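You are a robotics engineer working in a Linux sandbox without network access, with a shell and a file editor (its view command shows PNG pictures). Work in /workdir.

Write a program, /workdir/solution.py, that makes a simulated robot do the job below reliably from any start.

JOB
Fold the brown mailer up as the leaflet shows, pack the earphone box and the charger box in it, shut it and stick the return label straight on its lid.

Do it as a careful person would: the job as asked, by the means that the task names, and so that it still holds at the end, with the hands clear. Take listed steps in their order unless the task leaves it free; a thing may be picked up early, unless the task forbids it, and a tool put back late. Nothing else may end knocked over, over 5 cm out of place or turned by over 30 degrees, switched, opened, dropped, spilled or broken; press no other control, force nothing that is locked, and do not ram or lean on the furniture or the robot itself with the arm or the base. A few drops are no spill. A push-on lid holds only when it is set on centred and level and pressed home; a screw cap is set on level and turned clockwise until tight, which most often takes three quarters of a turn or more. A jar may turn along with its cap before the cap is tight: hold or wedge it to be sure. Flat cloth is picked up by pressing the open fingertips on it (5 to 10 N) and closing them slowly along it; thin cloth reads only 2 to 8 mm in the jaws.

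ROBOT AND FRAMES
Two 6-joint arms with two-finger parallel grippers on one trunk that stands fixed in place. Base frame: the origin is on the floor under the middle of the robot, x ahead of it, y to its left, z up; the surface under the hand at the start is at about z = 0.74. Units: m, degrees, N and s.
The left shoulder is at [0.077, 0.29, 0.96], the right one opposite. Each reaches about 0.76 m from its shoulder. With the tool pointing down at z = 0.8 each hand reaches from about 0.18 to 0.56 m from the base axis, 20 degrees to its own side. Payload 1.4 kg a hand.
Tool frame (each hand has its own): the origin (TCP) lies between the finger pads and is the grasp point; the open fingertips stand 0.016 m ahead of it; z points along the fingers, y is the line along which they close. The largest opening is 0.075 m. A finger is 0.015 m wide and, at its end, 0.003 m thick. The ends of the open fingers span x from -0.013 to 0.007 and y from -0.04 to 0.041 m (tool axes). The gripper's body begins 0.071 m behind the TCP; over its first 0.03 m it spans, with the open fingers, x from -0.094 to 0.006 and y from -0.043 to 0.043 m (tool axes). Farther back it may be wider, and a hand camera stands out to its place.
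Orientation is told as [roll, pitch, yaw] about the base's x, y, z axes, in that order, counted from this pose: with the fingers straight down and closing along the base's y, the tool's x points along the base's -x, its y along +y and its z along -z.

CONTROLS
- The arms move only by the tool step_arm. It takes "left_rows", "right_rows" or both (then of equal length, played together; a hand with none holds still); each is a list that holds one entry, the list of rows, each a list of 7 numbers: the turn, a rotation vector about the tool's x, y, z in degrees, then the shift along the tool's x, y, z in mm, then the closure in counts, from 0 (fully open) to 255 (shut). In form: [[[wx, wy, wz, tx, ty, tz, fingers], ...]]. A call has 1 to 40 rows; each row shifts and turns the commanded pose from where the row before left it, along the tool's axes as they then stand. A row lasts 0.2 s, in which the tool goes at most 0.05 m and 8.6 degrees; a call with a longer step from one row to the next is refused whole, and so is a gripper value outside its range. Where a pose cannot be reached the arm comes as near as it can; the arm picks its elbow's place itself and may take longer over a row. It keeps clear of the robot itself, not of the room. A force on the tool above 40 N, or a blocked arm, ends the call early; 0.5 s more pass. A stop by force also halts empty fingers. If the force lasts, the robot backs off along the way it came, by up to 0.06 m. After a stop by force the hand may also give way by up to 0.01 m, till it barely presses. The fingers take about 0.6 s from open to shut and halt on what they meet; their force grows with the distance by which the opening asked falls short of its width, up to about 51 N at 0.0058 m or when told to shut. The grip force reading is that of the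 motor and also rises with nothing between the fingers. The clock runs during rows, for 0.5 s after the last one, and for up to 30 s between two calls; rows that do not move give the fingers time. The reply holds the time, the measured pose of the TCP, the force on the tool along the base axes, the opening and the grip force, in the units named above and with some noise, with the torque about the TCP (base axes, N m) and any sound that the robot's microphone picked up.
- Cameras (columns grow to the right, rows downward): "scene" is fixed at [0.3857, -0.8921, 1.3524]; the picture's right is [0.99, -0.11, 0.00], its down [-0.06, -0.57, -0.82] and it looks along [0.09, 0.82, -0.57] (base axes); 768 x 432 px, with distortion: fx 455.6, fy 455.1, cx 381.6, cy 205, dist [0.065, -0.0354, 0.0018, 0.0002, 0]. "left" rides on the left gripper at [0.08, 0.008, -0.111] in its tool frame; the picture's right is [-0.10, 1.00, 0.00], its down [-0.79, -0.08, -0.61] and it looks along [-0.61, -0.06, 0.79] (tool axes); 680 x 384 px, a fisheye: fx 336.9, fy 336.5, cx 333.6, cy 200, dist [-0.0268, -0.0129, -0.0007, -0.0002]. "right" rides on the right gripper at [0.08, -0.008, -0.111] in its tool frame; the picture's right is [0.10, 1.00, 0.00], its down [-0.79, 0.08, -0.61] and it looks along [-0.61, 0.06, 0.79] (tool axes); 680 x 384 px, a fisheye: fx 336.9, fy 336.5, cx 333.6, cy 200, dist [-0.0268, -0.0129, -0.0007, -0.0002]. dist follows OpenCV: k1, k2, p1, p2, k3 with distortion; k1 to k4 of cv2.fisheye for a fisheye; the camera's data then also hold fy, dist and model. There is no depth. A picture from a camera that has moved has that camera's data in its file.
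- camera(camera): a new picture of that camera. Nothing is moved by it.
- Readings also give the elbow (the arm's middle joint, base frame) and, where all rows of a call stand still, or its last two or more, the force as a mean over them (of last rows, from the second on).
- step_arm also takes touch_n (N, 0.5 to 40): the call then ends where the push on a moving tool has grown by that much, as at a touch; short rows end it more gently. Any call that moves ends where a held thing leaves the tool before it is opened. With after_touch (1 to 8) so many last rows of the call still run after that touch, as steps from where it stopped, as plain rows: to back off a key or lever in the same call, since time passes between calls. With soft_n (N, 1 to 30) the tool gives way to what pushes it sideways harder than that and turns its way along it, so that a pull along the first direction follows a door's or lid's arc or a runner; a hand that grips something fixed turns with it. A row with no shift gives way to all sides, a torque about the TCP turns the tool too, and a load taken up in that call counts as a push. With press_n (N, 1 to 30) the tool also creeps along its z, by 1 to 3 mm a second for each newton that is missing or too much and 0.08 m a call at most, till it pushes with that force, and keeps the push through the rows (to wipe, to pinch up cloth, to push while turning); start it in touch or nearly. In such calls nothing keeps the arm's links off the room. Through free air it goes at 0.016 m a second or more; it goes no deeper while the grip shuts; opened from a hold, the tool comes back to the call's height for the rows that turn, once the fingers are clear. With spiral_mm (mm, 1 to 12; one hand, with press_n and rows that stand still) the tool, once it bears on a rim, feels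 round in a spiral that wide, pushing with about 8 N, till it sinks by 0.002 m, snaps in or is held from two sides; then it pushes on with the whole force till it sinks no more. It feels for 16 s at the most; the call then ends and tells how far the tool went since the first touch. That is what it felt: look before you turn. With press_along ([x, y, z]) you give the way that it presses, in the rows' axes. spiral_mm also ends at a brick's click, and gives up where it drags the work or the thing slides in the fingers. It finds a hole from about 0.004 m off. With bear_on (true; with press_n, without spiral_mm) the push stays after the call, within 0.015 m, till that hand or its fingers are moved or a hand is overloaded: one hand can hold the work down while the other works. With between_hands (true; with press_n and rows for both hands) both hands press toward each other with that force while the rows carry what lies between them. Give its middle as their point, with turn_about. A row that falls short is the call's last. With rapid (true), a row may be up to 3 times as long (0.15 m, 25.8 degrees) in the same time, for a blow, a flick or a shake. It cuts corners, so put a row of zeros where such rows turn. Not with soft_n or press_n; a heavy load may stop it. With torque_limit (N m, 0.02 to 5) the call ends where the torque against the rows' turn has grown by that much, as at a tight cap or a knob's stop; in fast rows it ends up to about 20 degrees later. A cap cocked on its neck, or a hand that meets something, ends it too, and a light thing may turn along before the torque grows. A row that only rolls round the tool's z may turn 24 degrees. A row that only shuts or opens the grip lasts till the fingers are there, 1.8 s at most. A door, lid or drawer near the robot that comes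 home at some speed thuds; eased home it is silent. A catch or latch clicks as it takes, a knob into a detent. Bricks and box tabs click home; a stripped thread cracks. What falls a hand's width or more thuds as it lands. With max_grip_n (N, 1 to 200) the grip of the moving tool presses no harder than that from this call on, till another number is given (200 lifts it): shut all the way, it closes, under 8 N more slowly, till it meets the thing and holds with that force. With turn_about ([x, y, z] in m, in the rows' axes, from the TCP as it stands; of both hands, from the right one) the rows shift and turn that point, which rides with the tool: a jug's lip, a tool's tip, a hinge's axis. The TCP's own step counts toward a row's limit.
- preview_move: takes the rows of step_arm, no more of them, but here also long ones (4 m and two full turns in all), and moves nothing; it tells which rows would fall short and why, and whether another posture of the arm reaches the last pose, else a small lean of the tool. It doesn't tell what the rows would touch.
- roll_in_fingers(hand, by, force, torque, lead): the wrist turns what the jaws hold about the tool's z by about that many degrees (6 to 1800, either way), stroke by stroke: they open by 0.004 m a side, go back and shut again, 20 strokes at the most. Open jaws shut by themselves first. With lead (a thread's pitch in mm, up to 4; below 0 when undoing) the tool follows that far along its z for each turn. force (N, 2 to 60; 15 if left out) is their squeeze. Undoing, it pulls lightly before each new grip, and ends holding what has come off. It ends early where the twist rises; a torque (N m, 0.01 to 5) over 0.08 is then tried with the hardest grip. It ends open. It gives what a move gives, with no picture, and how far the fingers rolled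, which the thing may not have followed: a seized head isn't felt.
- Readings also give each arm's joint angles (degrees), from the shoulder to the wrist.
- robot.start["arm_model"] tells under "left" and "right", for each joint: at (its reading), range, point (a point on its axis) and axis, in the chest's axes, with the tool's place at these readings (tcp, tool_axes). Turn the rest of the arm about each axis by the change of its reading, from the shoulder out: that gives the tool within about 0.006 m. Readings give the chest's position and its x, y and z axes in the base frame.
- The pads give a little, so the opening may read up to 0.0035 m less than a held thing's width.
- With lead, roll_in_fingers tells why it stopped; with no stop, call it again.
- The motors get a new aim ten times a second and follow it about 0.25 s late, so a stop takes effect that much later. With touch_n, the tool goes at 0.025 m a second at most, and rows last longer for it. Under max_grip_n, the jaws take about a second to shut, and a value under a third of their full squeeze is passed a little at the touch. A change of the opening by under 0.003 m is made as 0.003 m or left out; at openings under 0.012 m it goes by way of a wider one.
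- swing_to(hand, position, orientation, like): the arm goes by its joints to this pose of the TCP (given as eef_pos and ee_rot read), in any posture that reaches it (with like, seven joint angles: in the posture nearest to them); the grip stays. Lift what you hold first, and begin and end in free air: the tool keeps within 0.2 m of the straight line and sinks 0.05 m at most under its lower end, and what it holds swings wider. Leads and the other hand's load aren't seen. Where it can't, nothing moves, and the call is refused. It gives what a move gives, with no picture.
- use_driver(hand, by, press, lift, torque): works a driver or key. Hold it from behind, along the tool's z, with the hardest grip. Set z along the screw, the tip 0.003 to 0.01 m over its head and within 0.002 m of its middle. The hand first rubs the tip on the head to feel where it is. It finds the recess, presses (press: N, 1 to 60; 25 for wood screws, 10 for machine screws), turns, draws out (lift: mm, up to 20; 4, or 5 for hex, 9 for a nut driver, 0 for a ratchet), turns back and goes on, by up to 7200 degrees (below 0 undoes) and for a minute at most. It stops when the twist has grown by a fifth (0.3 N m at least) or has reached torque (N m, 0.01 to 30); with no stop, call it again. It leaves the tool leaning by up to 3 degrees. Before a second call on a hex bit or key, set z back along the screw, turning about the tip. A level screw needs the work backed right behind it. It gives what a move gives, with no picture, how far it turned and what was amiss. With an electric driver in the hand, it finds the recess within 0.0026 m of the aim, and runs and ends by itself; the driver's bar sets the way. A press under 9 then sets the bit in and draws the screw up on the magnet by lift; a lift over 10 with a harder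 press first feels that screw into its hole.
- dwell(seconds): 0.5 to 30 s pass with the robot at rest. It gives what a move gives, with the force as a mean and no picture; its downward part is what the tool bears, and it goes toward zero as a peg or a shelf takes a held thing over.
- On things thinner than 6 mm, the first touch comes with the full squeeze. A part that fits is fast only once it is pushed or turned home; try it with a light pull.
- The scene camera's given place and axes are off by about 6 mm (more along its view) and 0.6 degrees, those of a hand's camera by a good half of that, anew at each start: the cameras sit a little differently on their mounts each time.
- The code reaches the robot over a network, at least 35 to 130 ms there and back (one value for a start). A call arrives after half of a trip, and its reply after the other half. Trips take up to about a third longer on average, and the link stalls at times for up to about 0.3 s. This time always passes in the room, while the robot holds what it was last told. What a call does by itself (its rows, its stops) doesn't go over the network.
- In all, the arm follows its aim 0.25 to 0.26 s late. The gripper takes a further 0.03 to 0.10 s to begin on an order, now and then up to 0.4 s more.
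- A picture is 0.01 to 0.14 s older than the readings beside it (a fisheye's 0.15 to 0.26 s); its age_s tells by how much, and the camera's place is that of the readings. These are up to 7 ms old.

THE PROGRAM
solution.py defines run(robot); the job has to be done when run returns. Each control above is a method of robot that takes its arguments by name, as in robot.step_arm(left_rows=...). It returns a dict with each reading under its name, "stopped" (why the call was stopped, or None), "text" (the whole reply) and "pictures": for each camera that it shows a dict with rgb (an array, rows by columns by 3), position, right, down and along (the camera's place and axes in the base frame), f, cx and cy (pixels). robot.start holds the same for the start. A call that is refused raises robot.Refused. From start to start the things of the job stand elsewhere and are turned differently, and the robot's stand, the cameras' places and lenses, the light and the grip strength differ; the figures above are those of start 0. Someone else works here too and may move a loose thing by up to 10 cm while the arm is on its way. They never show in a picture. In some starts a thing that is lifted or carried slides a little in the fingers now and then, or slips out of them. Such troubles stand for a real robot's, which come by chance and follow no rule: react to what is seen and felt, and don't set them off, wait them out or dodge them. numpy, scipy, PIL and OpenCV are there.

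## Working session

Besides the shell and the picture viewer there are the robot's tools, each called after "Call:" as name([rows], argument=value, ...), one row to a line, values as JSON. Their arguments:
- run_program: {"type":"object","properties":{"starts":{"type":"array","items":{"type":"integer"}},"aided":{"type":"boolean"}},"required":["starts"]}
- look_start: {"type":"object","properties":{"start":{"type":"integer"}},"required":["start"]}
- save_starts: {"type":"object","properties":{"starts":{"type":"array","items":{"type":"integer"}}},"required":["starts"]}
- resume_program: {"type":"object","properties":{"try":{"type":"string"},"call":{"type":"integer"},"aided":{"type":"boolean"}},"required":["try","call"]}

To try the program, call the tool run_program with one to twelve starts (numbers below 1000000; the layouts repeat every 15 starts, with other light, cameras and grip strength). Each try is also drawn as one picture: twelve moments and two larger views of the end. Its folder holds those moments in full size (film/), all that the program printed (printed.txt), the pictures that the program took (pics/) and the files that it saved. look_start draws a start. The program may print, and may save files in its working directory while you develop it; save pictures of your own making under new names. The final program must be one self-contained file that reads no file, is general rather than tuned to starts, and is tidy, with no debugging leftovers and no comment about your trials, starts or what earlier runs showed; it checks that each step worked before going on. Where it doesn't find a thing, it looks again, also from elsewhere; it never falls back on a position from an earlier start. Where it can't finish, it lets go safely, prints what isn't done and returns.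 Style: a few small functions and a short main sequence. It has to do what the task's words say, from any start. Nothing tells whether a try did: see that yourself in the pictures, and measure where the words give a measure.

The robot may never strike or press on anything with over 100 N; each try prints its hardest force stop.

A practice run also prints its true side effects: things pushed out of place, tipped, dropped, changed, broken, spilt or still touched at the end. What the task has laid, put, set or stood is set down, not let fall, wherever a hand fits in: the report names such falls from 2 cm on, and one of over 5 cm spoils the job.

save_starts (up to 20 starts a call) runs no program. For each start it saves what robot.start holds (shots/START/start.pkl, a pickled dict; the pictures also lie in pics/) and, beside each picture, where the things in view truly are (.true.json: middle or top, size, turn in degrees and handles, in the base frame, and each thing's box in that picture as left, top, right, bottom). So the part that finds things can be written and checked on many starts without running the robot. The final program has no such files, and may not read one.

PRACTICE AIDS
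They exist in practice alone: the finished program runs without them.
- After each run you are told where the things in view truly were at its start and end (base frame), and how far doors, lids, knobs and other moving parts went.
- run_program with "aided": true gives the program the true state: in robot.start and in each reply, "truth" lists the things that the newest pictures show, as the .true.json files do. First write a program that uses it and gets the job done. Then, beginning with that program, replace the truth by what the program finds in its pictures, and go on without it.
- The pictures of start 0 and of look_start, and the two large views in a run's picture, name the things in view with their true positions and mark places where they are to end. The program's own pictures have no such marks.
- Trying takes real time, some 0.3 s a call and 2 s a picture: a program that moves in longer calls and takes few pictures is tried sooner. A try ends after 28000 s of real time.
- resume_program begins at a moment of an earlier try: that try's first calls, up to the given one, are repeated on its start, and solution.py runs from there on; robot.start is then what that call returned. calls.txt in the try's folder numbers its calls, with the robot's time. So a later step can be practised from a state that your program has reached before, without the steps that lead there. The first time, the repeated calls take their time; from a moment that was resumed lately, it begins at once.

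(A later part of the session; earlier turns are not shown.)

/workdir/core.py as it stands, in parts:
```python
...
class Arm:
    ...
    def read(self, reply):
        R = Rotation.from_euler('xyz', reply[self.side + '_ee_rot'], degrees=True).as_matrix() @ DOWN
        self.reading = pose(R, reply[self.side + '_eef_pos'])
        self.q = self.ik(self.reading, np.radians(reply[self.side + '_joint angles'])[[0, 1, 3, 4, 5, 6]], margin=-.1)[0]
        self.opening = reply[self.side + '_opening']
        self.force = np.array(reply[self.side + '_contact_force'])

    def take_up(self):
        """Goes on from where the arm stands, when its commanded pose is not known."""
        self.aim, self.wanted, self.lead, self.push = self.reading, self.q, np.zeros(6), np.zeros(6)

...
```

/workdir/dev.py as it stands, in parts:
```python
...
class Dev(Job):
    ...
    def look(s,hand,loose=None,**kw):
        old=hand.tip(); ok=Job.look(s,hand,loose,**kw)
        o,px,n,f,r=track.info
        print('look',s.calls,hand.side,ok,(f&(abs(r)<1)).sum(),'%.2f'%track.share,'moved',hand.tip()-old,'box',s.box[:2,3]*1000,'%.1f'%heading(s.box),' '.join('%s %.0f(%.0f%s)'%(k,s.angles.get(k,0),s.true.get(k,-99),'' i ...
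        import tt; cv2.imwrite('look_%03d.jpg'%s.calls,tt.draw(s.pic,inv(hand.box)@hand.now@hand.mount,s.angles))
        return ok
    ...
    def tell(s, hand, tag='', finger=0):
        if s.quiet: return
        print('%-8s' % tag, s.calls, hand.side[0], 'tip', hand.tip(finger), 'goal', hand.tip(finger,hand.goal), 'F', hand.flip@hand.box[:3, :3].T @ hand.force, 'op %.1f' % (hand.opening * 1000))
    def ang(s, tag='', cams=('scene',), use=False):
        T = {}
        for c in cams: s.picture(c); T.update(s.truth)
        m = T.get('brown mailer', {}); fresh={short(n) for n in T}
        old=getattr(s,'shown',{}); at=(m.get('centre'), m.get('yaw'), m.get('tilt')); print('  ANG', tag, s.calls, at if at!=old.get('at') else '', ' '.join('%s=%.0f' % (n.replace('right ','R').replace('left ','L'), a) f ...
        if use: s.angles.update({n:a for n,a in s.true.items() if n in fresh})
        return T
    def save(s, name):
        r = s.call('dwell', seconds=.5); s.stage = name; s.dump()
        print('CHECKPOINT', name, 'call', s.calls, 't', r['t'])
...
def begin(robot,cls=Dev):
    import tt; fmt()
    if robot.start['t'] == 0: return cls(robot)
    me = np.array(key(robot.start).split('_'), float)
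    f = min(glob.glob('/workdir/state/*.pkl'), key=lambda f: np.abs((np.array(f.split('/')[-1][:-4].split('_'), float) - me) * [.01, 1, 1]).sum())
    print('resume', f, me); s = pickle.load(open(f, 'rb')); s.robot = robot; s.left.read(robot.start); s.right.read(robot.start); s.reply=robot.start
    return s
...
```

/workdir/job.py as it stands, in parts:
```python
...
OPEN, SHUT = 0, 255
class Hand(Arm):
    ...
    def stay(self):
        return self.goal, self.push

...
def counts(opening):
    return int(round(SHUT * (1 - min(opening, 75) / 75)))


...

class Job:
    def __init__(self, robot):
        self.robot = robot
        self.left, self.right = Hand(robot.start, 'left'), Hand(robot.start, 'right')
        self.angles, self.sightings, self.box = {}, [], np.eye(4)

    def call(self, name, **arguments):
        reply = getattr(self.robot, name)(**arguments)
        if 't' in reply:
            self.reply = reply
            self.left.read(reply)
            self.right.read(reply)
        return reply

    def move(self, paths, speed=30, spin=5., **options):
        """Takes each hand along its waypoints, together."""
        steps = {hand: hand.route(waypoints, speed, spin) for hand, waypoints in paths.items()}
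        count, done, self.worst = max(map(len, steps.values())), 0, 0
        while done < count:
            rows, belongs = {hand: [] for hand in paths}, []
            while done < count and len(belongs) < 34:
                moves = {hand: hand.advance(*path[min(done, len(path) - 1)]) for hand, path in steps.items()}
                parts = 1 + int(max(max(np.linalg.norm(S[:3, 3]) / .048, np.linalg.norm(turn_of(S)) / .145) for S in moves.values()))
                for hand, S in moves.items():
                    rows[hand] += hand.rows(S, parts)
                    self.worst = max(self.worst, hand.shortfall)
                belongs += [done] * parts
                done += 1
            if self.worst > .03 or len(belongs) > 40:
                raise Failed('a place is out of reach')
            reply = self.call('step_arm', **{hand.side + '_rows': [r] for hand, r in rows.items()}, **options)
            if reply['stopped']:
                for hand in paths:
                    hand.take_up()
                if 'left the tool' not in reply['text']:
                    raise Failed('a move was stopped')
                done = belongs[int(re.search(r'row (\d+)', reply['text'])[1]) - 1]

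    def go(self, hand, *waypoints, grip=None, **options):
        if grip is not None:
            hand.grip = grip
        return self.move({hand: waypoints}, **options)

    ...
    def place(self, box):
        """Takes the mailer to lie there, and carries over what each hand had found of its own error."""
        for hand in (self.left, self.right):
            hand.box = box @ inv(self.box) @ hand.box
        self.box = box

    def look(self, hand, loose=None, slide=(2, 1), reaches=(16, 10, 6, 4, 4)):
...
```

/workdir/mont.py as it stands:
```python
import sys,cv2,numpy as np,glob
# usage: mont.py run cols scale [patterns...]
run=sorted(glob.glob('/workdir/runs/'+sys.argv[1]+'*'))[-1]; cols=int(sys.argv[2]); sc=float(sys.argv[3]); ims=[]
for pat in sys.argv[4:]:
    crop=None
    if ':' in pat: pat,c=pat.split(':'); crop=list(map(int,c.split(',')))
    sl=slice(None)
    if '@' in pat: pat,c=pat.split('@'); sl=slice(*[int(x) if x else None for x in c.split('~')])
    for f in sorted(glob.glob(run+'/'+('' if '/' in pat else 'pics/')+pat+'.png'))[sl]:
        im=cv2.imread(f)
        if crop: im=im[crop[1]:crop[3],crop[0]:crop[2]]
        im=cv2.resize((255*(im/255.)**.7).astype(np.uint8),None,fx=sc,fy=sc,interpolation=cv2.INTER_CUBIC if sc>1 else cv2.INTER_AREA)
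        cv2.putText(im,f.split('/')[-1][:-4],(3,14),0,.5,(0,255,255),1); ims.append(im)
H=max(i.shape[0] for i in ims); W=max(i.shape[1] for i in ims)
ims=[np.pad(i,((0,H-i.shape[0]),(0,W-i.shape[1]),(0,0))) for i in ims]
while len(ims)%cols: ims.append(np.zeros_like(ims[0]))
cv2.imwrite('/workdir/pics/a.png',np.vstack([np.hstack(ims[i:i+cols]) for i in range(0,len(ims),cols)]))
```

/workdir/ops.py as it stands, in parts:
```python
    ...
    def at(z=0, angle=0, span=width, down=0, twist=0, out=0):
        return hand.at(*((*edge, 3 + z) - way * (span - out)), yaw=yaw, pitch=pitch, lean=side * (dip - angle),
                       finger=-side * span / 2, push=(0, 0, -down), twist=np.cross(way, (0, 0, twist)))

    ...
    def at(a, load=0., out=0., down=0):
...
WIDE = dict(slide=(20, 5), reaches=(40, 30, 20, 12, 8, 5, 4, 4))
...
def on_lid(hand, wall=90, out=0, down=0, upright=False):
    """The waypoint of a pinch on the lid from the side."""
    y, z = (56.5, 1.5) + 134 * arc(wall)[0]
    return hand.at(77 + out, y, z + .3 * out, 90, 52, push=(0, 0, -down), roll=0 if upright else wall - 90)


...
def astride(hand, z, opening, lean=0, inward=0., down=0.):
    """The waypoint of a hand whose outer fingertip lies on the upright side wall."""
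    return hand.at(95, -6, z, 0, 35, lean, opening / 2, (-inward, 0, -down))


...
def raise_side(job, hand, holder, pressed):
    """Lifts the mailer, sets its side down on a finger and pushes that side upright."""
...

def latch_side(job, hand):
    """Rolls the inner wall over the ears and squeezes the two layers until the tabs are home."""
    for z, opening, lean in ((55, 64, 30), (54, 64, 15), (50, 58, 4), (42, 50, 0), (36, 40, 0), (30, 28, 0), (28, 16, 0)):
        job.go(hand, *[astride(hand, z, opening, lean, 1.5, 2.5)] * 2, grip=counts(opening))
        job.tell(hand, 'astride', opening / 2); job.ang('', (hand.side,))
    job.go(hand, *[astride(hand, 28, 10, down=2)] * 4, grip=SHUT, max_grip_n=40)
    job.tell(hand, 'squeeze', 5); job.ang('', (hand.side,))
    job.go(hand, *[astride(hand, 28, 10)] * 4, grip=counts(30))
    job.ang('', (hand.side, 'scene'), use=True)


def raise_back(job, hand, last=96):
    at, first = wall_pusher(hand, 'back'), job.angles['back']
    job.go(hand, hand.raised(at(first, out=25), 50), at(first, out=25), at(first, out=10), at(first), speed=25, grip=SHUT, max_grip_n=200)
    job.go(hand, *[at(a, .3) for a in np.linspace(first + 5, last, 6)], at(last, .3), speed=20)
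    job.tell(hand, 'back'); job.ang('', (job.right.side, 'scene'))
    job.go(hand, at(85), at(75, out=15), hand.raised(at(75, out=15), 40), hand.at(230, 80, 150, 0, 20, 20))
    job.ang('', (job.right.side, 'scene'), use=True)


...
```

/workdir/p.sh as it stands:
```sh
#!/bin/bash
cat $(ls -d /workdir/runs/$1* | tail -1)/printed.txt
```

Call:
resume_program(try="058_start8", call=262, aided=true)

```text
start 8: the program ran to its end; ended at 336 s after 20 calls; force stops 0; side effects: return box lid is still touched; return box right dust is still touched; picture: runs/060_start8/film.png
truly, at the start (base frame, m): brown mailer middle [0.346, -0.119, 0.741], turned -91.0 degrees; earphone box middle [0.285, 0.273, 0.749], turned 2.0 degrees; brown mailer inside top [0.35, -0.119, 0.743], turned -91.0 degrees; charger box middle [0.406, 0.283, 0.75], turned -30.0 degrees; return label middle [0.547, 0.166, 0.815], turned -59.0 degrees; brown mailer left inner wall middle [0.348, 0.081, 0.741], turned to 0.0 degrees (shut 90.0, open 0.0); brown mailer front wall middle [0.256, -0.118, 0.741], turned to 0.0 degrees (shut 90.0, open 0.0); brown mailer left wall top middle [0.348, 0.045, 0.741], turned to 0.0 degrees (shut 90.0, open 0.0); brown mailer left front ear middle [0.259, -0.003, 0.741], turned to -0.0 degrees (shut 90.0, open 0.0); brown mailer left outer wall middle [0.347, 0.008, 0.741], turned to -0.0 degrees (shut 90.0, open 0.0); brown mailer right front ear middle [0.257, -0.233, 0.741], turned to -0.0 degrees (shut 90.0, open 0.0); label feeder middle [0.582, 0.187, 0.777], turned -59.0 degrees; brown mailer right outer wall middle [0.345, -0.246, 0.741], turned to -0.0 degrees (shut 90.0, open 0.0); brown mailer back wall middle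 [0.436, -0.12, 0.741], turned to -0.0 degrees (shut 90.0, open 0.0); brown mailer left back ear middle [0.436, -0.005, 0.741], turned to 0.0 degrees (shut 90.0, open 0.0); brown mailer right wall top middle [0.345, -0.283, 0.741], turned to 0.0 degrees (shut 90.0, open 0.0)
truly, at the end (base frame, m): brown mailer middle [0.362, -0.191, 0.742], turned -93.0 degrees; earphone box middle [0.285, 0.273, 0.749], turned 2.0 degrees; brown mailer inside top [0.366, -0.191, 0.744], turned -93.0 degrees; charger box middle [0.406, 0.283, 0.75], turned -30.0 degrees; return label middle [0.547, 0.166, 0.815], turned -59.0 degrees; brown mailer left front ear middle [0.333, -0.099, 0.776], turned to 89.5 degrees (shut 90.0, open 0.0); brown mailer left outer wall middle [0.366, -0.098, 0.776], turned to 89.7 degrees (shut 90.0, open 0.0); brown mailer left inner wall middle [0.366, -0.105, 0.778], turned to 103.3 degrees (shut 90.0, open 0.0); brown mailer right lid wing middle [0.41, -0.301, 0.864], turned to -0.3 degrees (shut 90.0, open 0.0); brown mailer left wall top middle [0.366, -0.101, 0.81], turned to 75.9 degrees (shut 90.0, open 0.0); brown mailer left back ear middle [0.399, -0.103, 0.775], turned to 89.5 degrees (shut 90.0, open 0.0); brown mailer lid middle [0.416, -0.194, 0.864], turned to 6.3 degrees (shut 90.0, open 0.0); brown mailer front wall middle [0.303, -0.188, 0.775], turned to 86.8 degrees (shut 90.0, open 0.0); brown mailer tuck flap middle [0.409, -0.194, 0.948], turned to -0.0 degrees (shut 90.0, open 0.0); brown mailer left lid wing middle [0.421, -0.088, 0.864], turned to 0.0 degrees (shut 90.0, open 0.0); brown mailer right back ear middle [0.389, -0.287, 0.775], turned to 79.8 degrees (shut 90.0, open 0.0)
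truly, parts that move: brown mailer left inner wall turns from 90 (shut) to 0 (open) degrees: 0 at the start, 0 to 109.8 on the way, 103.3 at the end; brown mailer front wall turns from 90 (shut) to 0 (open) degrees: 0 at the start, 0 to 87.5 on the way, 86.8 at the end; brown mailer left wall top turns from 90 (shut) to 0 (open) degrees: 0 at the start, 0 to 90.5 on the way, 75.9 at the end; brown mailer left front ear turns from 90 (shut) to 0 (open) degrees: -0 at the start, -0 to 89.6 on the way, 89.5 at the end; brown mailer left outer wall turns from 90 (shut) to 0 (open) degrees: -0 at the start, -0 to 90 on the way, 89.7 at the end; brown mailer right front ear turns from 90 (shut) to 0 (open) degrees: -0 at the start, -0 to -0 on the way, -0 at the end; brown mailer right outer wall turns from 90 (shut) to 0 (open) degrees: -0 at the start, -0 to -0 on the way, -0 at the end; brown mailer back wall turns from 90 (shut) to 0 (open) degrees: -0 at the start, -0 to 89.4 on the way, 88.1 at the end
resume /workdir/state/323.7_0.3505_-0.2804.pkl [323.7   0.4  -0.3]
low      263 l tip [90.9 -3.4 23.6] goal [95. -6. 20.] F [0.3 0.1 0.9] op 35.7
  ANG  264  Linner=66 Ltop=90
op       265 l tip [87.7 -0.7 23.5] goal [94.7 -6.  20. ] F [-2.2  1.6  0.2] op 27.5
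  ANG  266 ([0.363, -0.194, 0.742], -93.0, 0) Linner=69
op       267 l tip [87.5 -0.9 24.5] goal [95.3 -6.  20. ] F [-2.5  1.4 -0.4] op 20.7
  ANG  268  Linner=78 Ltop=87
  NOTE 269 328.7 ['stopped in row 2 (left hand): the held thing left the tool; the commanded pose is now the measured one']
op       270 l tip [90.3 -2.4 23.5] goal [95.  -5.9 20.1] F [-0.2 -0.2  0.5] op 14.3
  ANG  271 ([0.363, -0.193, 0.742], -93.0, 0) Linner=108 Ltop=70
op       272 l tip [87.6 -1.7 24.4] goal [95.6 -6.  20. ] F [-2.1  1.1  0. ] op 9.2
  ANG  273  Linner=110
shut     274 l tip [87.9 -2.3 24.5] goal [95.2 -6.  20. ] F [-3.5  1.7  0.5] op 8.5
  ANG  275 ([0.362, -0.192, 0.742], -93.0, 0) lid=5
open     276 l tip [96.6 -5.8 21.6] goal [97.9 -6.  20. ] F [-0.5 -1.7 -0.2] op 21.8
  ANG  277  
shut     278 l tip [89.4 -4.9 22. ] goal [95.2 -6.  20. ] F [-3.4  1.4  0.8] op 8.5
  ANG  279 ([0.362, -0.191, 0.742], -93.0, 0) Linner=108 Ltop=72
open     280 l tip [100.2  -8.1  21.9] goal [102.3  -6.   20. ] F [ 2.3 -0.4  0.3] op 30.6
  ANG  282  Linner=103 Ltop=76
```

```bash
cd /workdir; cat > solution.py <<'E'
import sys; sys.path.insert(0,'/workdir')
from dev import *
from ops import *
def run(robot):
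    s=begin(robot); L,R=s.left,s.right; h=L
    s.go(h,astride(h,90,30),h.at(110,-6,110,45,15),h.at(97,-6,100,90,2),grip=counts(50))
    s.look(h,{'left top':3,'left inner':3})
    s.go(h,h.at(96,-6,80,90,2),h.at(96,-6,73,90,2),h.at(96,-6,71,90,2))
    for f in (3,8,14,20,28):
        s.go(h,*[h.at(96,-6,70,90,2,push=(0,0,-f))]*2); s.tell(h,'press'); s.ang('',('left','scene'))
    print(s.reply['text'])
    s.go(h,h.at(96,-6,70,90,2),h.at(96,-6,100,90,2)); s.ang('',('left','scene'))
E
```

```text
(no output)
```

Call:
resume_program(try="060_start8", call=280, aided=true)

```text
start 8: the program ran to its end; ended at 353 s after 22 calls; force stops 0; side effects: return box lid is still touched; return box right dust is still touched; return box flap is still touched; picture: runs/061_start8/film.png
truly, at the start (base frame, m): brown mailer middle [0.346, -0.119, 0.741], turned -91.0 degrees; earphone box middle [0.285, 0.273, 0.749], turned 2.0 degrees; brown mailer inside top [0.35, -0.119, 0.743], turned -91.0 degrees; charger box middle [0.406, 0.283, 0.75], turned -30.0 degrees; return label middle [0.547, 0.166, 0.815], turned -59.0 degrees; brown mailer left inner wall middle [0.348, 0.081, 0.741], turned to 0.0 degrees (shut 90.0, open 0.0); brown mailer front wall middle [0.256, -0.118, 0.741], turned to 0.0 degrees (shut 90.0, open 0.0); brown mailer left wall top middle [0.348, 0.045, 0.741], turned to 0.0 degrees (shut 90.0, open 0.0); brown mailer left front ear middle [0.259, -0.003, 0.741], turned to -0.0 degrees (shut 90.0, open 0.0); brown mailer left outer wall middle [0.347, 0.008, 0.741], turned to -0.0 degrees (shut 90.0, open 0.0); brown mailer right front ear middle [0.257, -0.233, 0.741], turned to -0.0 degrees (shut 90.0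, open 0.0); label feeder middle [0.582, 0.187, 0.777], turned -59.0 degrees; brown mailer right outer wall middle [0.345, -0.246, 0.741], turned to -0.0 degrees (shut 90.0, open 0.0); brown mailer back wall middle [0.436, -0.12, 0.741], turned to -0.0 degrees (shut 90.0, open 0.0); brown mailer left back ear middle [0.436, -0.005, 0.741], turned to 0.0 degrees (shut 90.0, open 0.0); brown mailer right wall top middle [0.345, -0.283, 0.741], turned to 0.0 degrees (shut 90.0, open 0.0)
truly, at the end (base frame, m): brown mailer middle [0.316, -0.23, 0.79], turned -91.0 degrees; earphone box middle [0.285, 0.273, 0.749], turned 2.0 degrees; brown mailer inside top [0.32, -0.23, 0.788], turned -91.0 degrees; charger box middle [0.406, 0.283, 0.75], turned -30.0 degrees; return label middle [0.547, 0.166, 0.815], turned -59.0 degrees; brown mailer right lid wing middle [0.4, -0.333, 0.852], turned to 3.7 degrees (shut 90.0, open 0.0); brown mailer left lid wing middle [0.405, -0.12, 0.836], turned to -1.5 degrees (shut 90.0, open 0.0); brown mailer right front ear middle [0.318, -0.317, 0.841], turned to 88.7 degrees (shut 90.0, open 0.0); brown mailer lid middle [0.403, -0.227, 0.844], turned to 53.9 degrees (shut 90.0, open 0.0); brown mailer left wall top middle [0.368, -0.137, 0.828], turned to 80.3 degrees (shut 90.0, open 0.0); brown mailer right back ear middle [0.361, -0.325, 0.794], turned to 79.7 degrees (shut 90.0, open 0.0); brown mailer left outer wall middle [0.342, -0.135, 0.805], turned to 89.7 degrees (shut 90.0, open 0.0); brown mailer left front ear middle [0.321, -0.137, 0.828], turned to 89.5 degrees (shut 90.0, open 0.0); brown mailer tuck flap middle [0.4, -0.221, 0.928], turned to -0.5 degrees (shut 90.0, open 0.0); brown mailer left inner wall middle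 [0.344, -0.142, 0.807], turned to 99.0 degrees (shut 90.0, open 0.0); brown mailer left back ear middle [0.364, -0.141, 0.781], turned to 89.5 degrees (shut 90.0, open 0.0)
truly, parts that move: brown mailer left inner wall turns from 90 (shut) to 0 (open) degrees: 0 at the start, 0 to 109.8 on the way, 99 at the end; brown mailer front wall turns from 90 (shut) to 0 (open) degrees: 0 at the start, 0 to 90.5 on the way, 90.5 at the end; brown mailer left wall top turns from 90 (shut) to 0 (open) degrees: 0 at the start, 0 to 90.5 on the way, 80.3 at the end; brown mailer left front ear turns from 90 (shut) to 0 (open) degrees: -0 at the start, -0 to 89.6 on the way, 89.5 at the end; brown mailer left outer wall turns from 90 (shut) to 0 (open) degrees: -0 at the start, -0 to 90 on the way, 89.7 at the end; brown mailer right front ear turns from 90 (shut) to 0 (open) degrees: -0 at the start, -0 to 88.8 on the way, 88.7 at the end; brown mailer right outer wall turns from 90 (shut) to 0 (open) degrees: -0 at the start, -0.5 to -0 on the way, -0.5 at the end; brown mailer back wall turns from 90 (shut) to 0 (open) degrees: -0 at the start, -0 to 89.4 on the way, 88.8 at the end
resume /workdir/state/335.9_0.3452_-0.2787.pkl [335.9   0.3  -0.3]
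look 283 left False 6 0.03 moved [-0.1  0.1  0.1] box [ 363.4 -187.3] -91.6 left top 86(77) left inner 70(102)
press    285 l tip [145.5  21.3 129.9] goal [96. -6. 70.] F [15.4  1.4 16.3] op 51.0
  ANG  287 ([0.363, -0.208, 0.743], -93.0, 2) flap=-3 Linner=102 Ltop=77 lid=8 Rwing=2
press    288 l tip [140.7  26.  124.6] goal [96. -6. 70.] F [16.   2.2 19.6] op 51.0
  ANG  290 ([0.363, -0.211, 0.746], -94.0, 5) flap=-6 lid=12
press    291 l tip [127.1  39.1 110.2] goal [96. -6. 70.] F [16.7  2.5 19.1] op 51.7
  ANG  293 ([0.363, -0.218, 0.761], -96.0, 20) lid=29 Rwing=-2
press    294 l tip [115.8  23.2  57.8] goal [96. -6. 70.] F [ 8.4  4.5 13.1] op 50.7
  ANG  296 ([0.339, -0.248, 0.805], -94.0, 65) flap=-1 front=90 Linner=99 Ltop=80 Lwing=-5 lid=78 Rwing=1
  NOTE 297 349.8 ['heard: click, click']
press    297 l tip [115.6  22.5  55.8] goal [96. -6. 70.] F [11.   3.  20.8] op 50.7
  ANG  299 ([0.339, -0.248, 0.806], -94.0, 65) 
t: 349.8
left_eef_pos: [0.3778, -0.0743, 0.8161]
left_ee_rot: [1.8, -0.1, -84.1]
left_contact_force: [3.3, 10.9, 20.8]
left_ft_torque: [-2.34, -0.16, 0.57]
left_opening: 0.0507
left_grasp_force: 0.8
left_joint angles: [52.8, 72.7, 0.0, 27.0, 79.3, 91.5, -31.3]
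left_elbow: [0.2241, 0.0829, 1.038]
right_eef_pos: [0.4099, -0.325, 0.8668]
right_ee_rot: [-0.6, -39.0, 86.7]
right_contact_force: [0.0, -10.5, -2.2]
right_ft_torque: [-0.38, 0.09, -0.02]
right_opening: 0.002
right_grasp_force: 57.1
right_joint angles: [-15.5, 26.4, 0.0, 100.7, 62.0, 51.9, -105.1]
right_elbow: [0.192, -0.3371, 1.197]
left joints allow a turn about the tool's z of: [80.0, -20.0]
chest position: [-0.0002, 0.0002, 0.96]
chest axes: [[1.0, 0.0, 0.0002], [0.0, 1.0, -0.0001], [-0.0002, 0.0001, 1.0]]
heard: click, click
  IK SHORT 300 1.1 [('left', array([ 56.1,  70.2,  21.6,  86.6,  88.8, -34.6]))]
  ANG  302 ([0.316, -0.23, 0.79], -91.0, 49) Lwing=-2 lid=54 Rwing=4
```

```bash
cd /workdir
cat > solution.py <<'E'
import sys; sys.path.insert(0,'/workdir')
from dev import *
from ops import *
def run(robot):
    s=begin(robot); L,R=s.left,s.right; h=L
    s.go(h,*[astride(h,22,9)]*4,max_grip_n=9); s.tell(h,'light',4.5); print(s.reply['left_grasp_force'])
    for f in (6,12,18,24):
        s.go(h,*[astride(h,20,9,down=f)]*2); s.tell(h,'press',4.5); s.ang('',('left',))
    s.go(h,astride(h,20,9)); s.go(h,*[astride(h,22,16)]*2,astride(h,80,16),grip=counts(24)); s.ang('',('left','scene'))
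E
```

```text
(no output)
```

Call:
resume_program(try="060_start8", call=274, aided=true)

```text
start 8: the program ran to its end; ended at 342 s after 13 calls; force stops 0; side effects: return box lid is still touched; return box right dust is still touched; picture: runs/062_start8/film.png
truly, at the start (base frame, m): brown mailer middle [0.346, -0.119, 0.741], turned -91.0 degrees; earphone box middle [0.285, 0.273, 0.749], turned 2.0 degrees; brown mailer inside top [0.35, -0.119, 0.743], turned -91.0 degrees; charger box middle [0.406, 0.283, 0.75], turned -30.0 degrees; return label middle [0.547, 0.166, 0.815], turned -59.0 degrees; brown mailer left inner wall middle [0.348, 0.081, 0.741], turned to 0.0 degrees (shut 90.0, open 0.0); brown mailer front wall middle [0.256, -0.118, 0.741], turned to 0.0 degrees (shut 90.0, open 0.0); brown mailer left wall top middle [0.348, 0.045, 0.741], turned to 0.0 degrees (shut 90.0, open 0.0); brown mailer left front ear middle [0.259, -0.003, 0.741], turned to -0.0 degrees (shut 90.0, open 0.0); brown mailer left outer wall middle [0.347, 0.008, 0.741], turned to -0.0 degrees (shut 90.0, open 0.0); brown mailer right front ear middle [0.257, -0.233, 0.741], turned to -0.0 degrees (shut 90.0, open 0.0); label feeder middle [0.582, 0.187, 0.777], turned -59.0 degrees; brown mailer right outer wall middle [0.345, -0.246, 0.741], turned to -0.0 degrees (shut 90.0, open 0.0); brown mailer back wall middle [0.436, -0.12, 0.741], turned to -0.0 degrees (shut 90.0, open 0.0); brown mailer left back ear middle [0.436, -0.005, 0.741], turned to 0.0 degrees (shut 90.0, open 0.0); brown mailer right wall top middle [0.345, -0.283, 0.741], turned to 0.0 degrees (shut 90.0, open 0.0)
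truly, at the end (base frame, m): brown mailer middle [0.362, -0.19, 0.742], turned -93.0 degrees; earphone box middle [0.285, 0.273, 0.749], turned 2.0 degrees; brown mailer inside top [0.366, -0.19, 0.744], turned -93.0 degrees; charger box middle [0.406, 0.283, 0.75], turned -30.0 degrees; return label middle [0.547, 0.166, 0.815], turned -59.0 degrees; brown mailer right lid wing middle [0.408, -0.3, 0.864], turned to -0.1 degrees (shut 90.0, open 0.0); brown mailer left wall top middle [0.366, -0.1, 0.811], turned to 80.6 degrees (shut 90.0, open 0.0); brown mailer left lid wing middle [0.419, -0.087, 0.865], turned to 0.0 degrees (shut 90.0, open 0.0); brown mailer left inner wall middle [0.366, -0.104, 0.778], turned to 98.7 degrees (shut 90.0, open 0.0); brown mailer left outer wall middle [0.366, -0.097, 0.777], turned to 89.6 degrees (shut 90.0, open 0.0); brown mailer left front ear middle [0.334, -0.098, 0.776], turned to 89.5 degrees (shut 90.0, open 0.0); brown mailer lid middle [0.414, -0.193, 0.865], turned to 3.9 degrees (shut 90.0, open 0.0); brown mailer left back ear middle [0.398, -0.102, 0.775], turned to 89.5 degrees (shut 90.0, open 0.0); brown mailer tuck flap middle [0.408, -0.194, 0.949], turned to -0.0 degrees (shut 90.0, open 0.0); brown mailer right back ear middle [0.389, -0.286, 0.774], turned to 79.9 degrees (shut 90.0, open 0.0); brown mailer front wall middle [0.304, -0.187, 0.775], turned to 88.0 degrees (shut 90.0, open 0.0)
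truly, parts that move: brown mailer left inner wall turns from 90 (shut) to 0 (open) degrees: 0 at the start, 0 to 109.8 on the way, 98.7 at the end; brown mailer front wall turns from 90 (shut) to 0 (open) degrees: 0 at the start, 0 to 88 on the way, 88 at the end; brown mailer left wall top turns from 90 (shut) to 0 (open) degrees: 0 at the start, 0 to 90.5 on the way, 80.6 at the end; brown mailer left front ear turns from 90 (shut) to 0 (open) degrees: -0 at the start, -0 to 89.6 on the way, 89.5 at the end; brown mailer left outer wall turns from 90 (shut) to 0 (open) degrees: -0 at the start, -0 to 90 on the way, 89.6 at the end; brown mailer right front ear turns from 90 (shut) to 0 (open) degrees: -0 at the start, -0 to -0 on the way, -0 at the end; brown mailer right outer wall turns from 90 (shut) to 0 (open) degrees: -0 at the start, -0 to -0 on the way, -0 at the end; brown mailer back wall turns from 90 (shut) to 0 (open) degrees: -0 at the start, -0 to 89.9 on the way, 89.9 at the end
resume /workdir/state/332.5_0.3506_-0.2793.pkl [332.5   0.4  -0.3]
light    275 l tip [88.9 -2.9 25.2] goal [95. -6. 22.] F [-1.1  0.3 -0.8] op 9.2
11.8
press    276 l tip [89.  -5.8 22.4] goal [95. -6. 20.] F [0.  0.3 5. ] op 9.2
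  ANG  277 ([0.36, -0.192, 0.742], -93.0, 0) lid=5
press    278 l tip [89.2 -7.  21.4] goal [95. -6. 20.] F [-1.   0.6 11.2] op 9.2
  ANG  279 ([0.36, -0.192, 0.741], -93.0, 0) Linner=108 Ltop=72
  NOTE 280 337.5 ['heard: click, click']
press    280 l tip [90.6 -8.4 18.8] goal [95. -6. 20.] F [-0.6 -0.4 15.3] op 9.2
  ANG  281  Linner=100 Ltop=80
  NOTE 282 338.8 ["left hand out of reach, approached as far as the arm can: row 1 (row 1: the arm would meet the robot's body; short by 0.015 m and 2.0 degrees)"]
press    282 l tip [91.  -8.7 15.3] goal [95. -6. 20.] F [-1.9  0.3 14.5] op 9.5
  ANG  283  
  ANG  287 ([0.362, -0.19, 0.742], -93.0, 1) back=90
```

```bash
cd /workdir
python - <<'E'
o=open('ops.py').read()
old=o[o.index("def latch_side"):o.index("def raise_back")]
new='''def latch_side(job, hand):
    """Rolls the inner wall over the ears, squeezes the two layers together and drags the tabs down into their slots."""
    for z, opening, lean, down in ((55, 64, 30, 2.5), (54, 64, 15, 2.5), (50, 58, 4, 2.5), (42, 50, 0, 2.5), (30, 42, 0, 2), (20, 36, 0, 1), (20, 26, 0, 0), (20, 16, 0, -1)):
        job.go(hand, *[astride(hand, z, opening, lean, 1.5 * (z > 25), down)] * 2, grip=counts(opening))
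        job.tell(hand, 'astride', opening / 2); job.ang('', (hand.side,))
    job.go(hand, *[astride(hand, 22, 9, down=-1)] * 3, grip=SHUT, max_grip_n=200)
    job.tell(hand, 'squeeze', 5); job.ang('', (hand.side,))
    job.go(hand, *[astride(hand, 22, 9)] * 3, max_grip_n=9)
    job.heard = ''
    for down in (12, 16, 20, 23):
        job.go(hand, *[astride(hand, 20, 9, down=down)] * 2)
        job.tell(hand, 'press', 5); job.ang('', (hand.side,))
        if job.heard.count('click') > 1:
            break
    job.go(hand, astride(hand, 20, 9))
    job.angles.update({hand.side + ' ' + name: a for name, a in (('outer', 90), ('top', 81), ('inner', 99), ('front ear', 90), ('back ear', 90))})


'''
o=o.replace(old,new)
open('ops.py','w').write(o)
j=open('job.py').read()
j=j.replace("""            self.reply = reply
""","""            self.reply = reply
            self.heard += ''.join(re.findall('heard: .*', reply['text']))
""").replace("class Job:\n","class Job:\n    heard = ''\n\n")
open('job.py','w').write(j)
E
cat > solution.py <<'E'
import sys; sys.path.insert(0,'/workdir')
from dev import *
from ops import *
def run(robot):
    s=begin(robot); L,R=s.left,s.right; h=L
    s.angles.update({'left ' + name: a for name, a in (('outer', 90), ('top', 81), ('inner', 99), ('front ear', 90), ('back ear', 90))})
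    s.go(L,astride(L,20,9)); s.go(L,astride(L,20,16),astride(L,32,16),grip=counts(20),max_grip_n=200); s.go(L,*[astride(L,32,9)]*3,grip=SHUT)
    s.go(R,on_lid(R,86)); s.go(R,on_lid(R,86),on_lid(R,86,75,upright=True),grip=counts(40)); s.go(R,R.at(220,0,130,45,35,20)); s.ang('free',('right','scene'),use=True)
    s.go(R,R.at(230,-6,110,0,35,40)); s.look(R,{'back':3},**WIDE)
    raise_side(s,R,L,astride(L,32,9,down=8)); s.save('over2'); latch_side(s,R); s.save('side2'); s.ang('',('left','right','scene'))
E
```

```text
(no output)
```

Call:
resume_program(try="062_start8", call=280, aided=true)

```text
start 8: the program ran to its end; ended at 383 s after 59 calls; force stops 0; side effects: return box right inner is still touched; return box left side is still touched; return box left inner is still touched; picture: runs/063_start8/film.png
truly, at the start (base frame, m): brown mailer middle [0.346, -0.119, 0.741], turned -91.0 degrees; earphone box middle [0.285, 0.273, 0.749], turned 2.0 degrees; brown mailer inside top [0.35, -0.119, 0.743], turned -91.0 degrees; charger box middle [0.406, 0.283, 0.75], turned -30.0 degrees; return label middle [0.547, 0.166, 0.815], turned -59.0 degrees; brown mailer left inner wall middle [0.348, 0.081, 0.741], turned to 0.0 degrees (shut 90.0, open 0.0); brown mailer front wall middle [0.256, -0.118, 0.741], turned to 0.0 degrees (shut 90.0, open 0.0); brown mailer left wall top middle [0.348, 0.045, 0.741], turned to 0.0 degrees (shut 90.0, open 0.0); brown mailer left front ear middle [0.259, -0.003, 0.741], turned to -0.0 degrees (shut 90.0, open 0.0); brown mailer left outer wall middle [0.347, 0.008, 0.741], turned to -0.0 degrees (shut 90.0, open 0.0); brown mailer right front ear middle [0.257, -0.233, 0.741], turned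 to -0.0 degrees (shut 90.0, open 0.0); label feeder middle [0.582, 0.187, 0.777], turned -59.0 degrees; brown mailer right outer wall middle [0.345, -0.246, 0.741], turned to -0.0 degrees (shut 90.0, open 0.0); brown mailer back wall middle [0.436, -0.12, 0.741], turned to -0.0 degrees (shut 90.0, open 0.0); brown mailer left back ear middle [0.436, -0.005, 0.741], turned to 0.0 degrees (shut 90.0, open 0.0); brown mailer right wall top middle [0.345, -0.283, 0.741], turned to 0.0 degrees (shut 90.0, open 0.0)
truly, at the end (base frame, m): brown mailer middle [0.381, -0.176, 0.741], turned -89.0 degrees; earphone box middle [0.285, 0.273, 0.749], turned 2.0 degrees; charger box middle [0.406, 0.283, 0.75], turned -30.0 degrees; return label middle [0.547, 0.166, 0.815], turned -59.0 degrees; brown mailer left front ear middle [0.347, -0.086, 0.774], turned to 89.5 degrees (shut 90.0, open 0.0); brown mailer left inner wall middle [0.38, -0.089, 0.777], turned to 98.7 degrees (shut 90.0, open 0.0); brown mailer left outer wall middle [0.379, -0.082, 0.775], turned to 89.7 degrees (shut 90.0, open 0.0); brown mailer right inner wall middle [0.382, -0.253, 0.809], turned to 6.6 degrees (shut 90.0, open 0.0); brown mailer right wall top middle [0.383, -0.289, 0.805], turned to 97.9 degrees (shut 90.0, open 0.0); brown mailer left wall top middle [0.379, -0.086, 0.809], turned to 81.7 degrees (shut 90.0, open 0.0); brown mailer right back ear middle [0.415, -0.266, 0.774], turned to 87.5 degrees (shut 90.0, open 0.0); brown mailer left back ear middle [0.412, -0.085, 0.774], turned to 89.5 degrees (shut 90.0, open 0.0); brown mailer right outer wall middle [0.383, -0.281, 0.773], turned to 69.3 degrees (shut 90.0, open 0.0); brown mailer right lid wing middle [0.442, -0.282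, 0.863], turned to -0.2 degrees (shut 90.0, open 0.0); brown mailer right front ear middle [0.35, -0.267, 0.774], turned to 89.3 degrees (shut 90.0, open 0.0); brown mailer front wall middle [0.323, -0.177, 0.775], turned to 88.2 degrees (shut 90.0, open 0.0)
truly, parts that move: brown mailer left inner wall turns from 90 (shut) to 0 (open) degrees: 0 at the start, 0 to 109.4 on the way, 98.7 at the end; brown mailer front wall turns from 90 (shut) to 0 (open) degrees: 0 at the start, 0 to 88.2 on the way, 88.2 at the end; brown mailer left wall top turns from 90 (shut) to 0 (open) degrees: 0 at the start, 0 to 81.7 on the way, 81.7 at the end; brown mailer left front ear turns from 90 (shut) to 0 (open) degrees: -0 at the start, -0 to 89.9 on the way, 89.5 at the end; brown mailer left outer wall turns from 90 (shut) to 0 (open) degrees: -0 at the start, -0 to 90.3 on the way, 89.7 at the end; brown mailer right front ear turns from 90 (shut) to 0 (open) degrees: -0 at the start, -0 to 90.1 on the way, 89.3 at the end; brown mailer right outer wall turns from 90 (shut) to 0 (open) degrees: -0 at the start, -0 to 90.4 on the way, 69.3 at the end; brown mailer back wall turns from 90 (shut) to 0 (open) degrees: -0 at the start, -0 to 89.4 on the way, 88.4 at the end
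.4 -6.6 32. ] F [-1.2 -2.1  7.2] op 8.5
  ANG  302  Router=49
up       303 r tip [ 69.4   1.4 133.4] goal [ 80.8  -6.1 115.2] F [2.7 0.2 0.1] op 64.3
  ANG  304 ([0.361, -0.179, 0.742], -93.0, 0) Rback ear=90 Router=90
span     305 r tip [80.   3.4 73.1] goal [95. -6. 55.] F [ 4.1 -0.5  2. ] op 64.3
  ANG  306 ([0.362, -0.178, 0.742], -93.0, 0) Rinner=13 Rtop=27
CHECKPOINT over2 call 307 t 363.7
astride  308 r tip [78.8  3.5 71.7] goal [95. -6. 55.] F [1.1 0.5 0.7] op 64.3
  ANG  309  Rtop=42
astride  310 r tip [78.1  3.8 70.4] goal [95. -6. 54.] F [ 1.3 -1.6  1.5] op 64.3
  ANG  311  Rtop=58
astride  312 r tip [75.4  6.4 68.9] goal [95. -6. 50.] F [ 1.6 -5.5  7.5] op 58.1
  ANG  313 ([0.363, -0.178, 0.742], -93.0, 0) Rinner=6 Rtop=75
astride  314 r tip [74.8 12.3 66.2] goal [95. -6. 42.] F [ 0.7 -6.1 11.6] op 50.0
  ANG  315 ([0.367, -0.178, 0.741], -92.0, 0) Rinner=2 Rtop=97
astride  316 r tip [71.9 25.7 64.8] goal [95. -6. 30.] F [-0.2 -8.7 18.8] op 41.8
  ANG  317 ([0.374, -0.177, 0.741], -90.0, 0) Rtop=100
astride  318 r tip [71.  36.3 64.2] goal [95. -6. 20.] F [ -1.6 -10.7  21.2] op 35.7
  ANG  319 ([0.381, -0.176, 0.741], -89.0, 0) Rinner=4
astride  320 r tip [71.5 36.9 64.4] goal [95. -6. 20.] F [ -1.9 -10.2  19.3] op 25.5
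  ANG  321  
astride  322 r tip [78.9 42.8 65.7] goal [95. -6. 20.] F [-0.1 -0.5  6.3] op 15.3
  ANG  323 ([0.382, -0.176, 0.741], -89.0, 0) Rback ear=88 Rinner=5 Router=73 Rtop=98
squeeze  324 r tip [81.7 43.3 65.6] goal [95.5 -6.  22. ] F [0.1 0.3 4.9] op 0.0
  ANG  325 ([0.381, -0.176, 0.741], -89.0, 0) 
press    327 r tip [77.1 47.  62.9] goal [95.5 -6.  20. ] F [ 0.3  0.5 16.5] op 0.0
  ANG  328  
  NOTE 329 378.6 ["right hand out of reach, approached as far as the arm can: row 2 (row 2: the arm would meet the robot's body; short by 0.009 m and 2.0 degrees)"]
press    329 r tip [76.5 46.1 62.1] goal [95.5 -6.  20. ] F [ 1.   0.9 16.3] op 0.0
  ANG  330  
  NOTE 331 379.4 ["right hand out of reach, approached as far as the arm can: row 1 (row 1: the arm would meet the robot's body; short by 0.009 m and 2.0 degrees)"]
press    331 r tip [76.4 46.1 62.1] goal [95.5 -6.  20. ] F [ 1.3  1.  16.4] op 0.0
  ANG  332  
  NOTE 333 380.2 ["right hand out of reach, approached as far as the arm can: row 1 (row 1: the arm would meet the robot's body; short by 0.013 m and 3.0 degrees)"]
press    333 r tip [76.4 46.1 62.1] goal [95.5 -6.  20. ] F [ 1.9 -0.  15.8] op 0.0
  ANG  334  
CHECKPOINT side2 call 336 t 383.1
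  ANG  339  Router=69
```

```bash
cd /workdir; ./p.sh 063 | cut -c1-200 | head -22; python mont.py 063 3 .8 'film/0[2-7]*'
```

```text
resume /workdir/state/337.5_0.3450_-0.2787.pkl [337.5   0.3  -0.3]
  IK SHORT 285 2.1 [('right', array([ -22.1,   34.1,   83.7,   86.6,   45.3, -116.6]))]
  ANG free 288 ([0.364, -0.185, 0.746], -93.0, 1) Linner=100 Ltop=81 lid=0
look 291 right True 124 0.62 moved [ 0.4 -6.1 -3.2] box [ 368.4 -184.5] -92.0 back 89(89)
look 294 right True 135 0.69 moved [ 0.   1.6 -0.3] box [ 368.4 -184.4] -92.4 
  ANG tilt 297 ([0.358, -0.181, 0.796], -93.0, 2) 
hook     298 r tip [203.6   8.9  27.8] goal [214.   -6.   15.8] F [ 1.3  0.6 -0.6] op 0.0
landed   299 r tip [200.    9.4  28.7] goal [214.   -6.   15.8] F [ 1.4  0.1 -1.3] op 0.0
  ANG  300 ([0.361, -0.179, 0.742], -93.0, 1) Louter=90 Rinner=7 Router=13 Rtop=8
half     301 r tip [155.4   4.7 104.2] goal [169.2  -6.3  86.8] F [ 2.8  0.7 -0.8] op 0.0
         301 l tip [ 94.2 -13.9  25.2] goal [90.4 -6.6 32. ] F [-1.2 -2.1  7.2] op 8.5
  ANG  302  Router=49
up       303 r tip [ 69.4   1.4 133.4] goal [ 80.8  -6.1 115.2] F [2.7 0.2 0.1] op 64.3
  ANG  304 ([0.361, -0.179, 0.742], -93.0, 0) Rback ear=90 Router=90
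span     305 r tip [80.   3.4 73.1] goal [95. -6. 55.] F [ 4.1 -0.5  2. ] op 64.3
  ANG  306 ([0.362, -0.178, 0.742], -93.0, 0) Rinner=13 Rtop=27
CHECKPOINT over2 call 307 t 363.7
astride  308 r tip [78.8  3.5 71.7] goal [95. -6. 55.] F [1.1 0.5 0.7] op 64.3
  ANG  309  Rtop=42
astride  310 r tip [78.1  3.8 70.4] goal [95. -6. 54.] F [ 1.3 -1.6  1.5] op 64.3
  ANG  311  Rtop=58
astride  312 r tip [75.4  6.4 68.9] goal [95. -6. 50.] F [ 1.6 -5.5  7.5] op 58.1
```

View /workdir/pics/a.png

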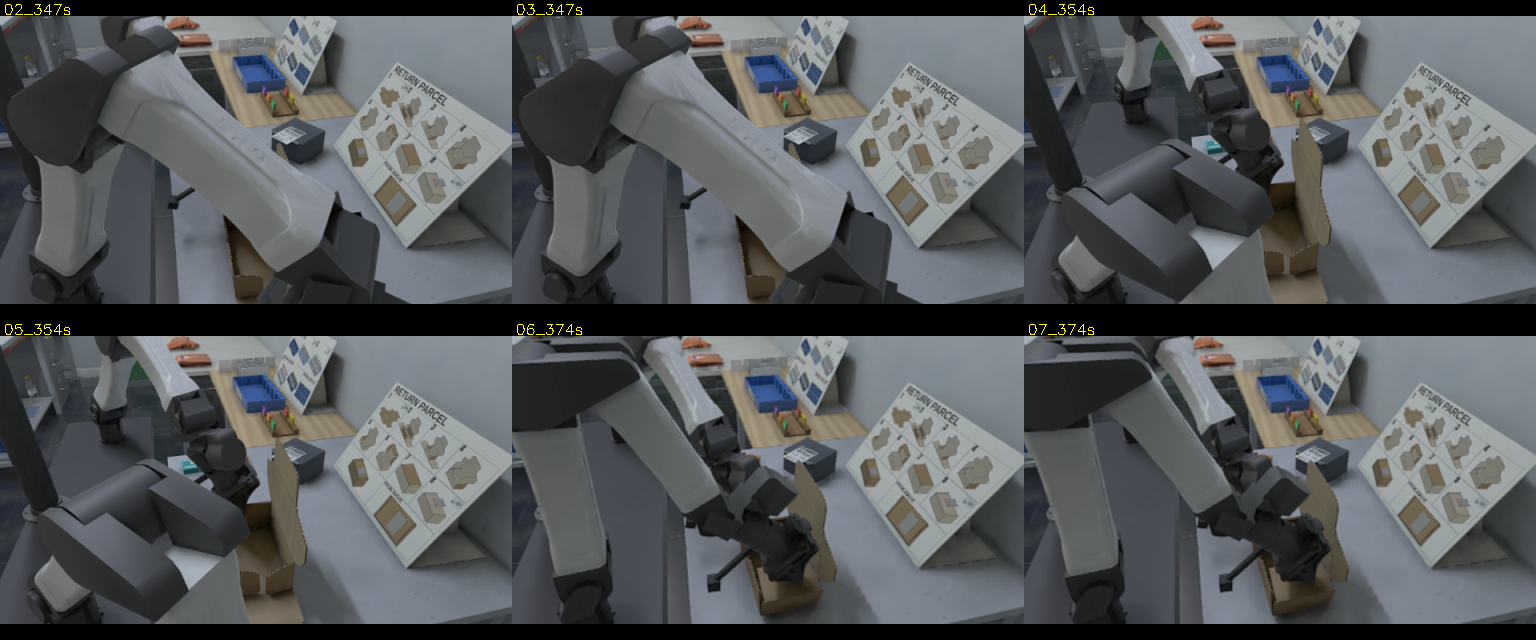

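```bash
cd /workdir; python - <<'E'
j=open('job.py').read()
j=j.replace("""                for hand in paths:
                    hand.take_up()
""","""                for hand in (self.left, self.right):
                    steps.setdefault(hand, [hand.stay()])
                    hand.take_up()
""").replace("rows, belongs = {hand: [] for hand in paths}, []","rows, belongs = {hand: [] for hand in steps}, []")
open('job.py','w').write(j)
E
sed -i 's/h=L$/h=L; R.take_up()/' solution.py
```

```text
(no output)
```

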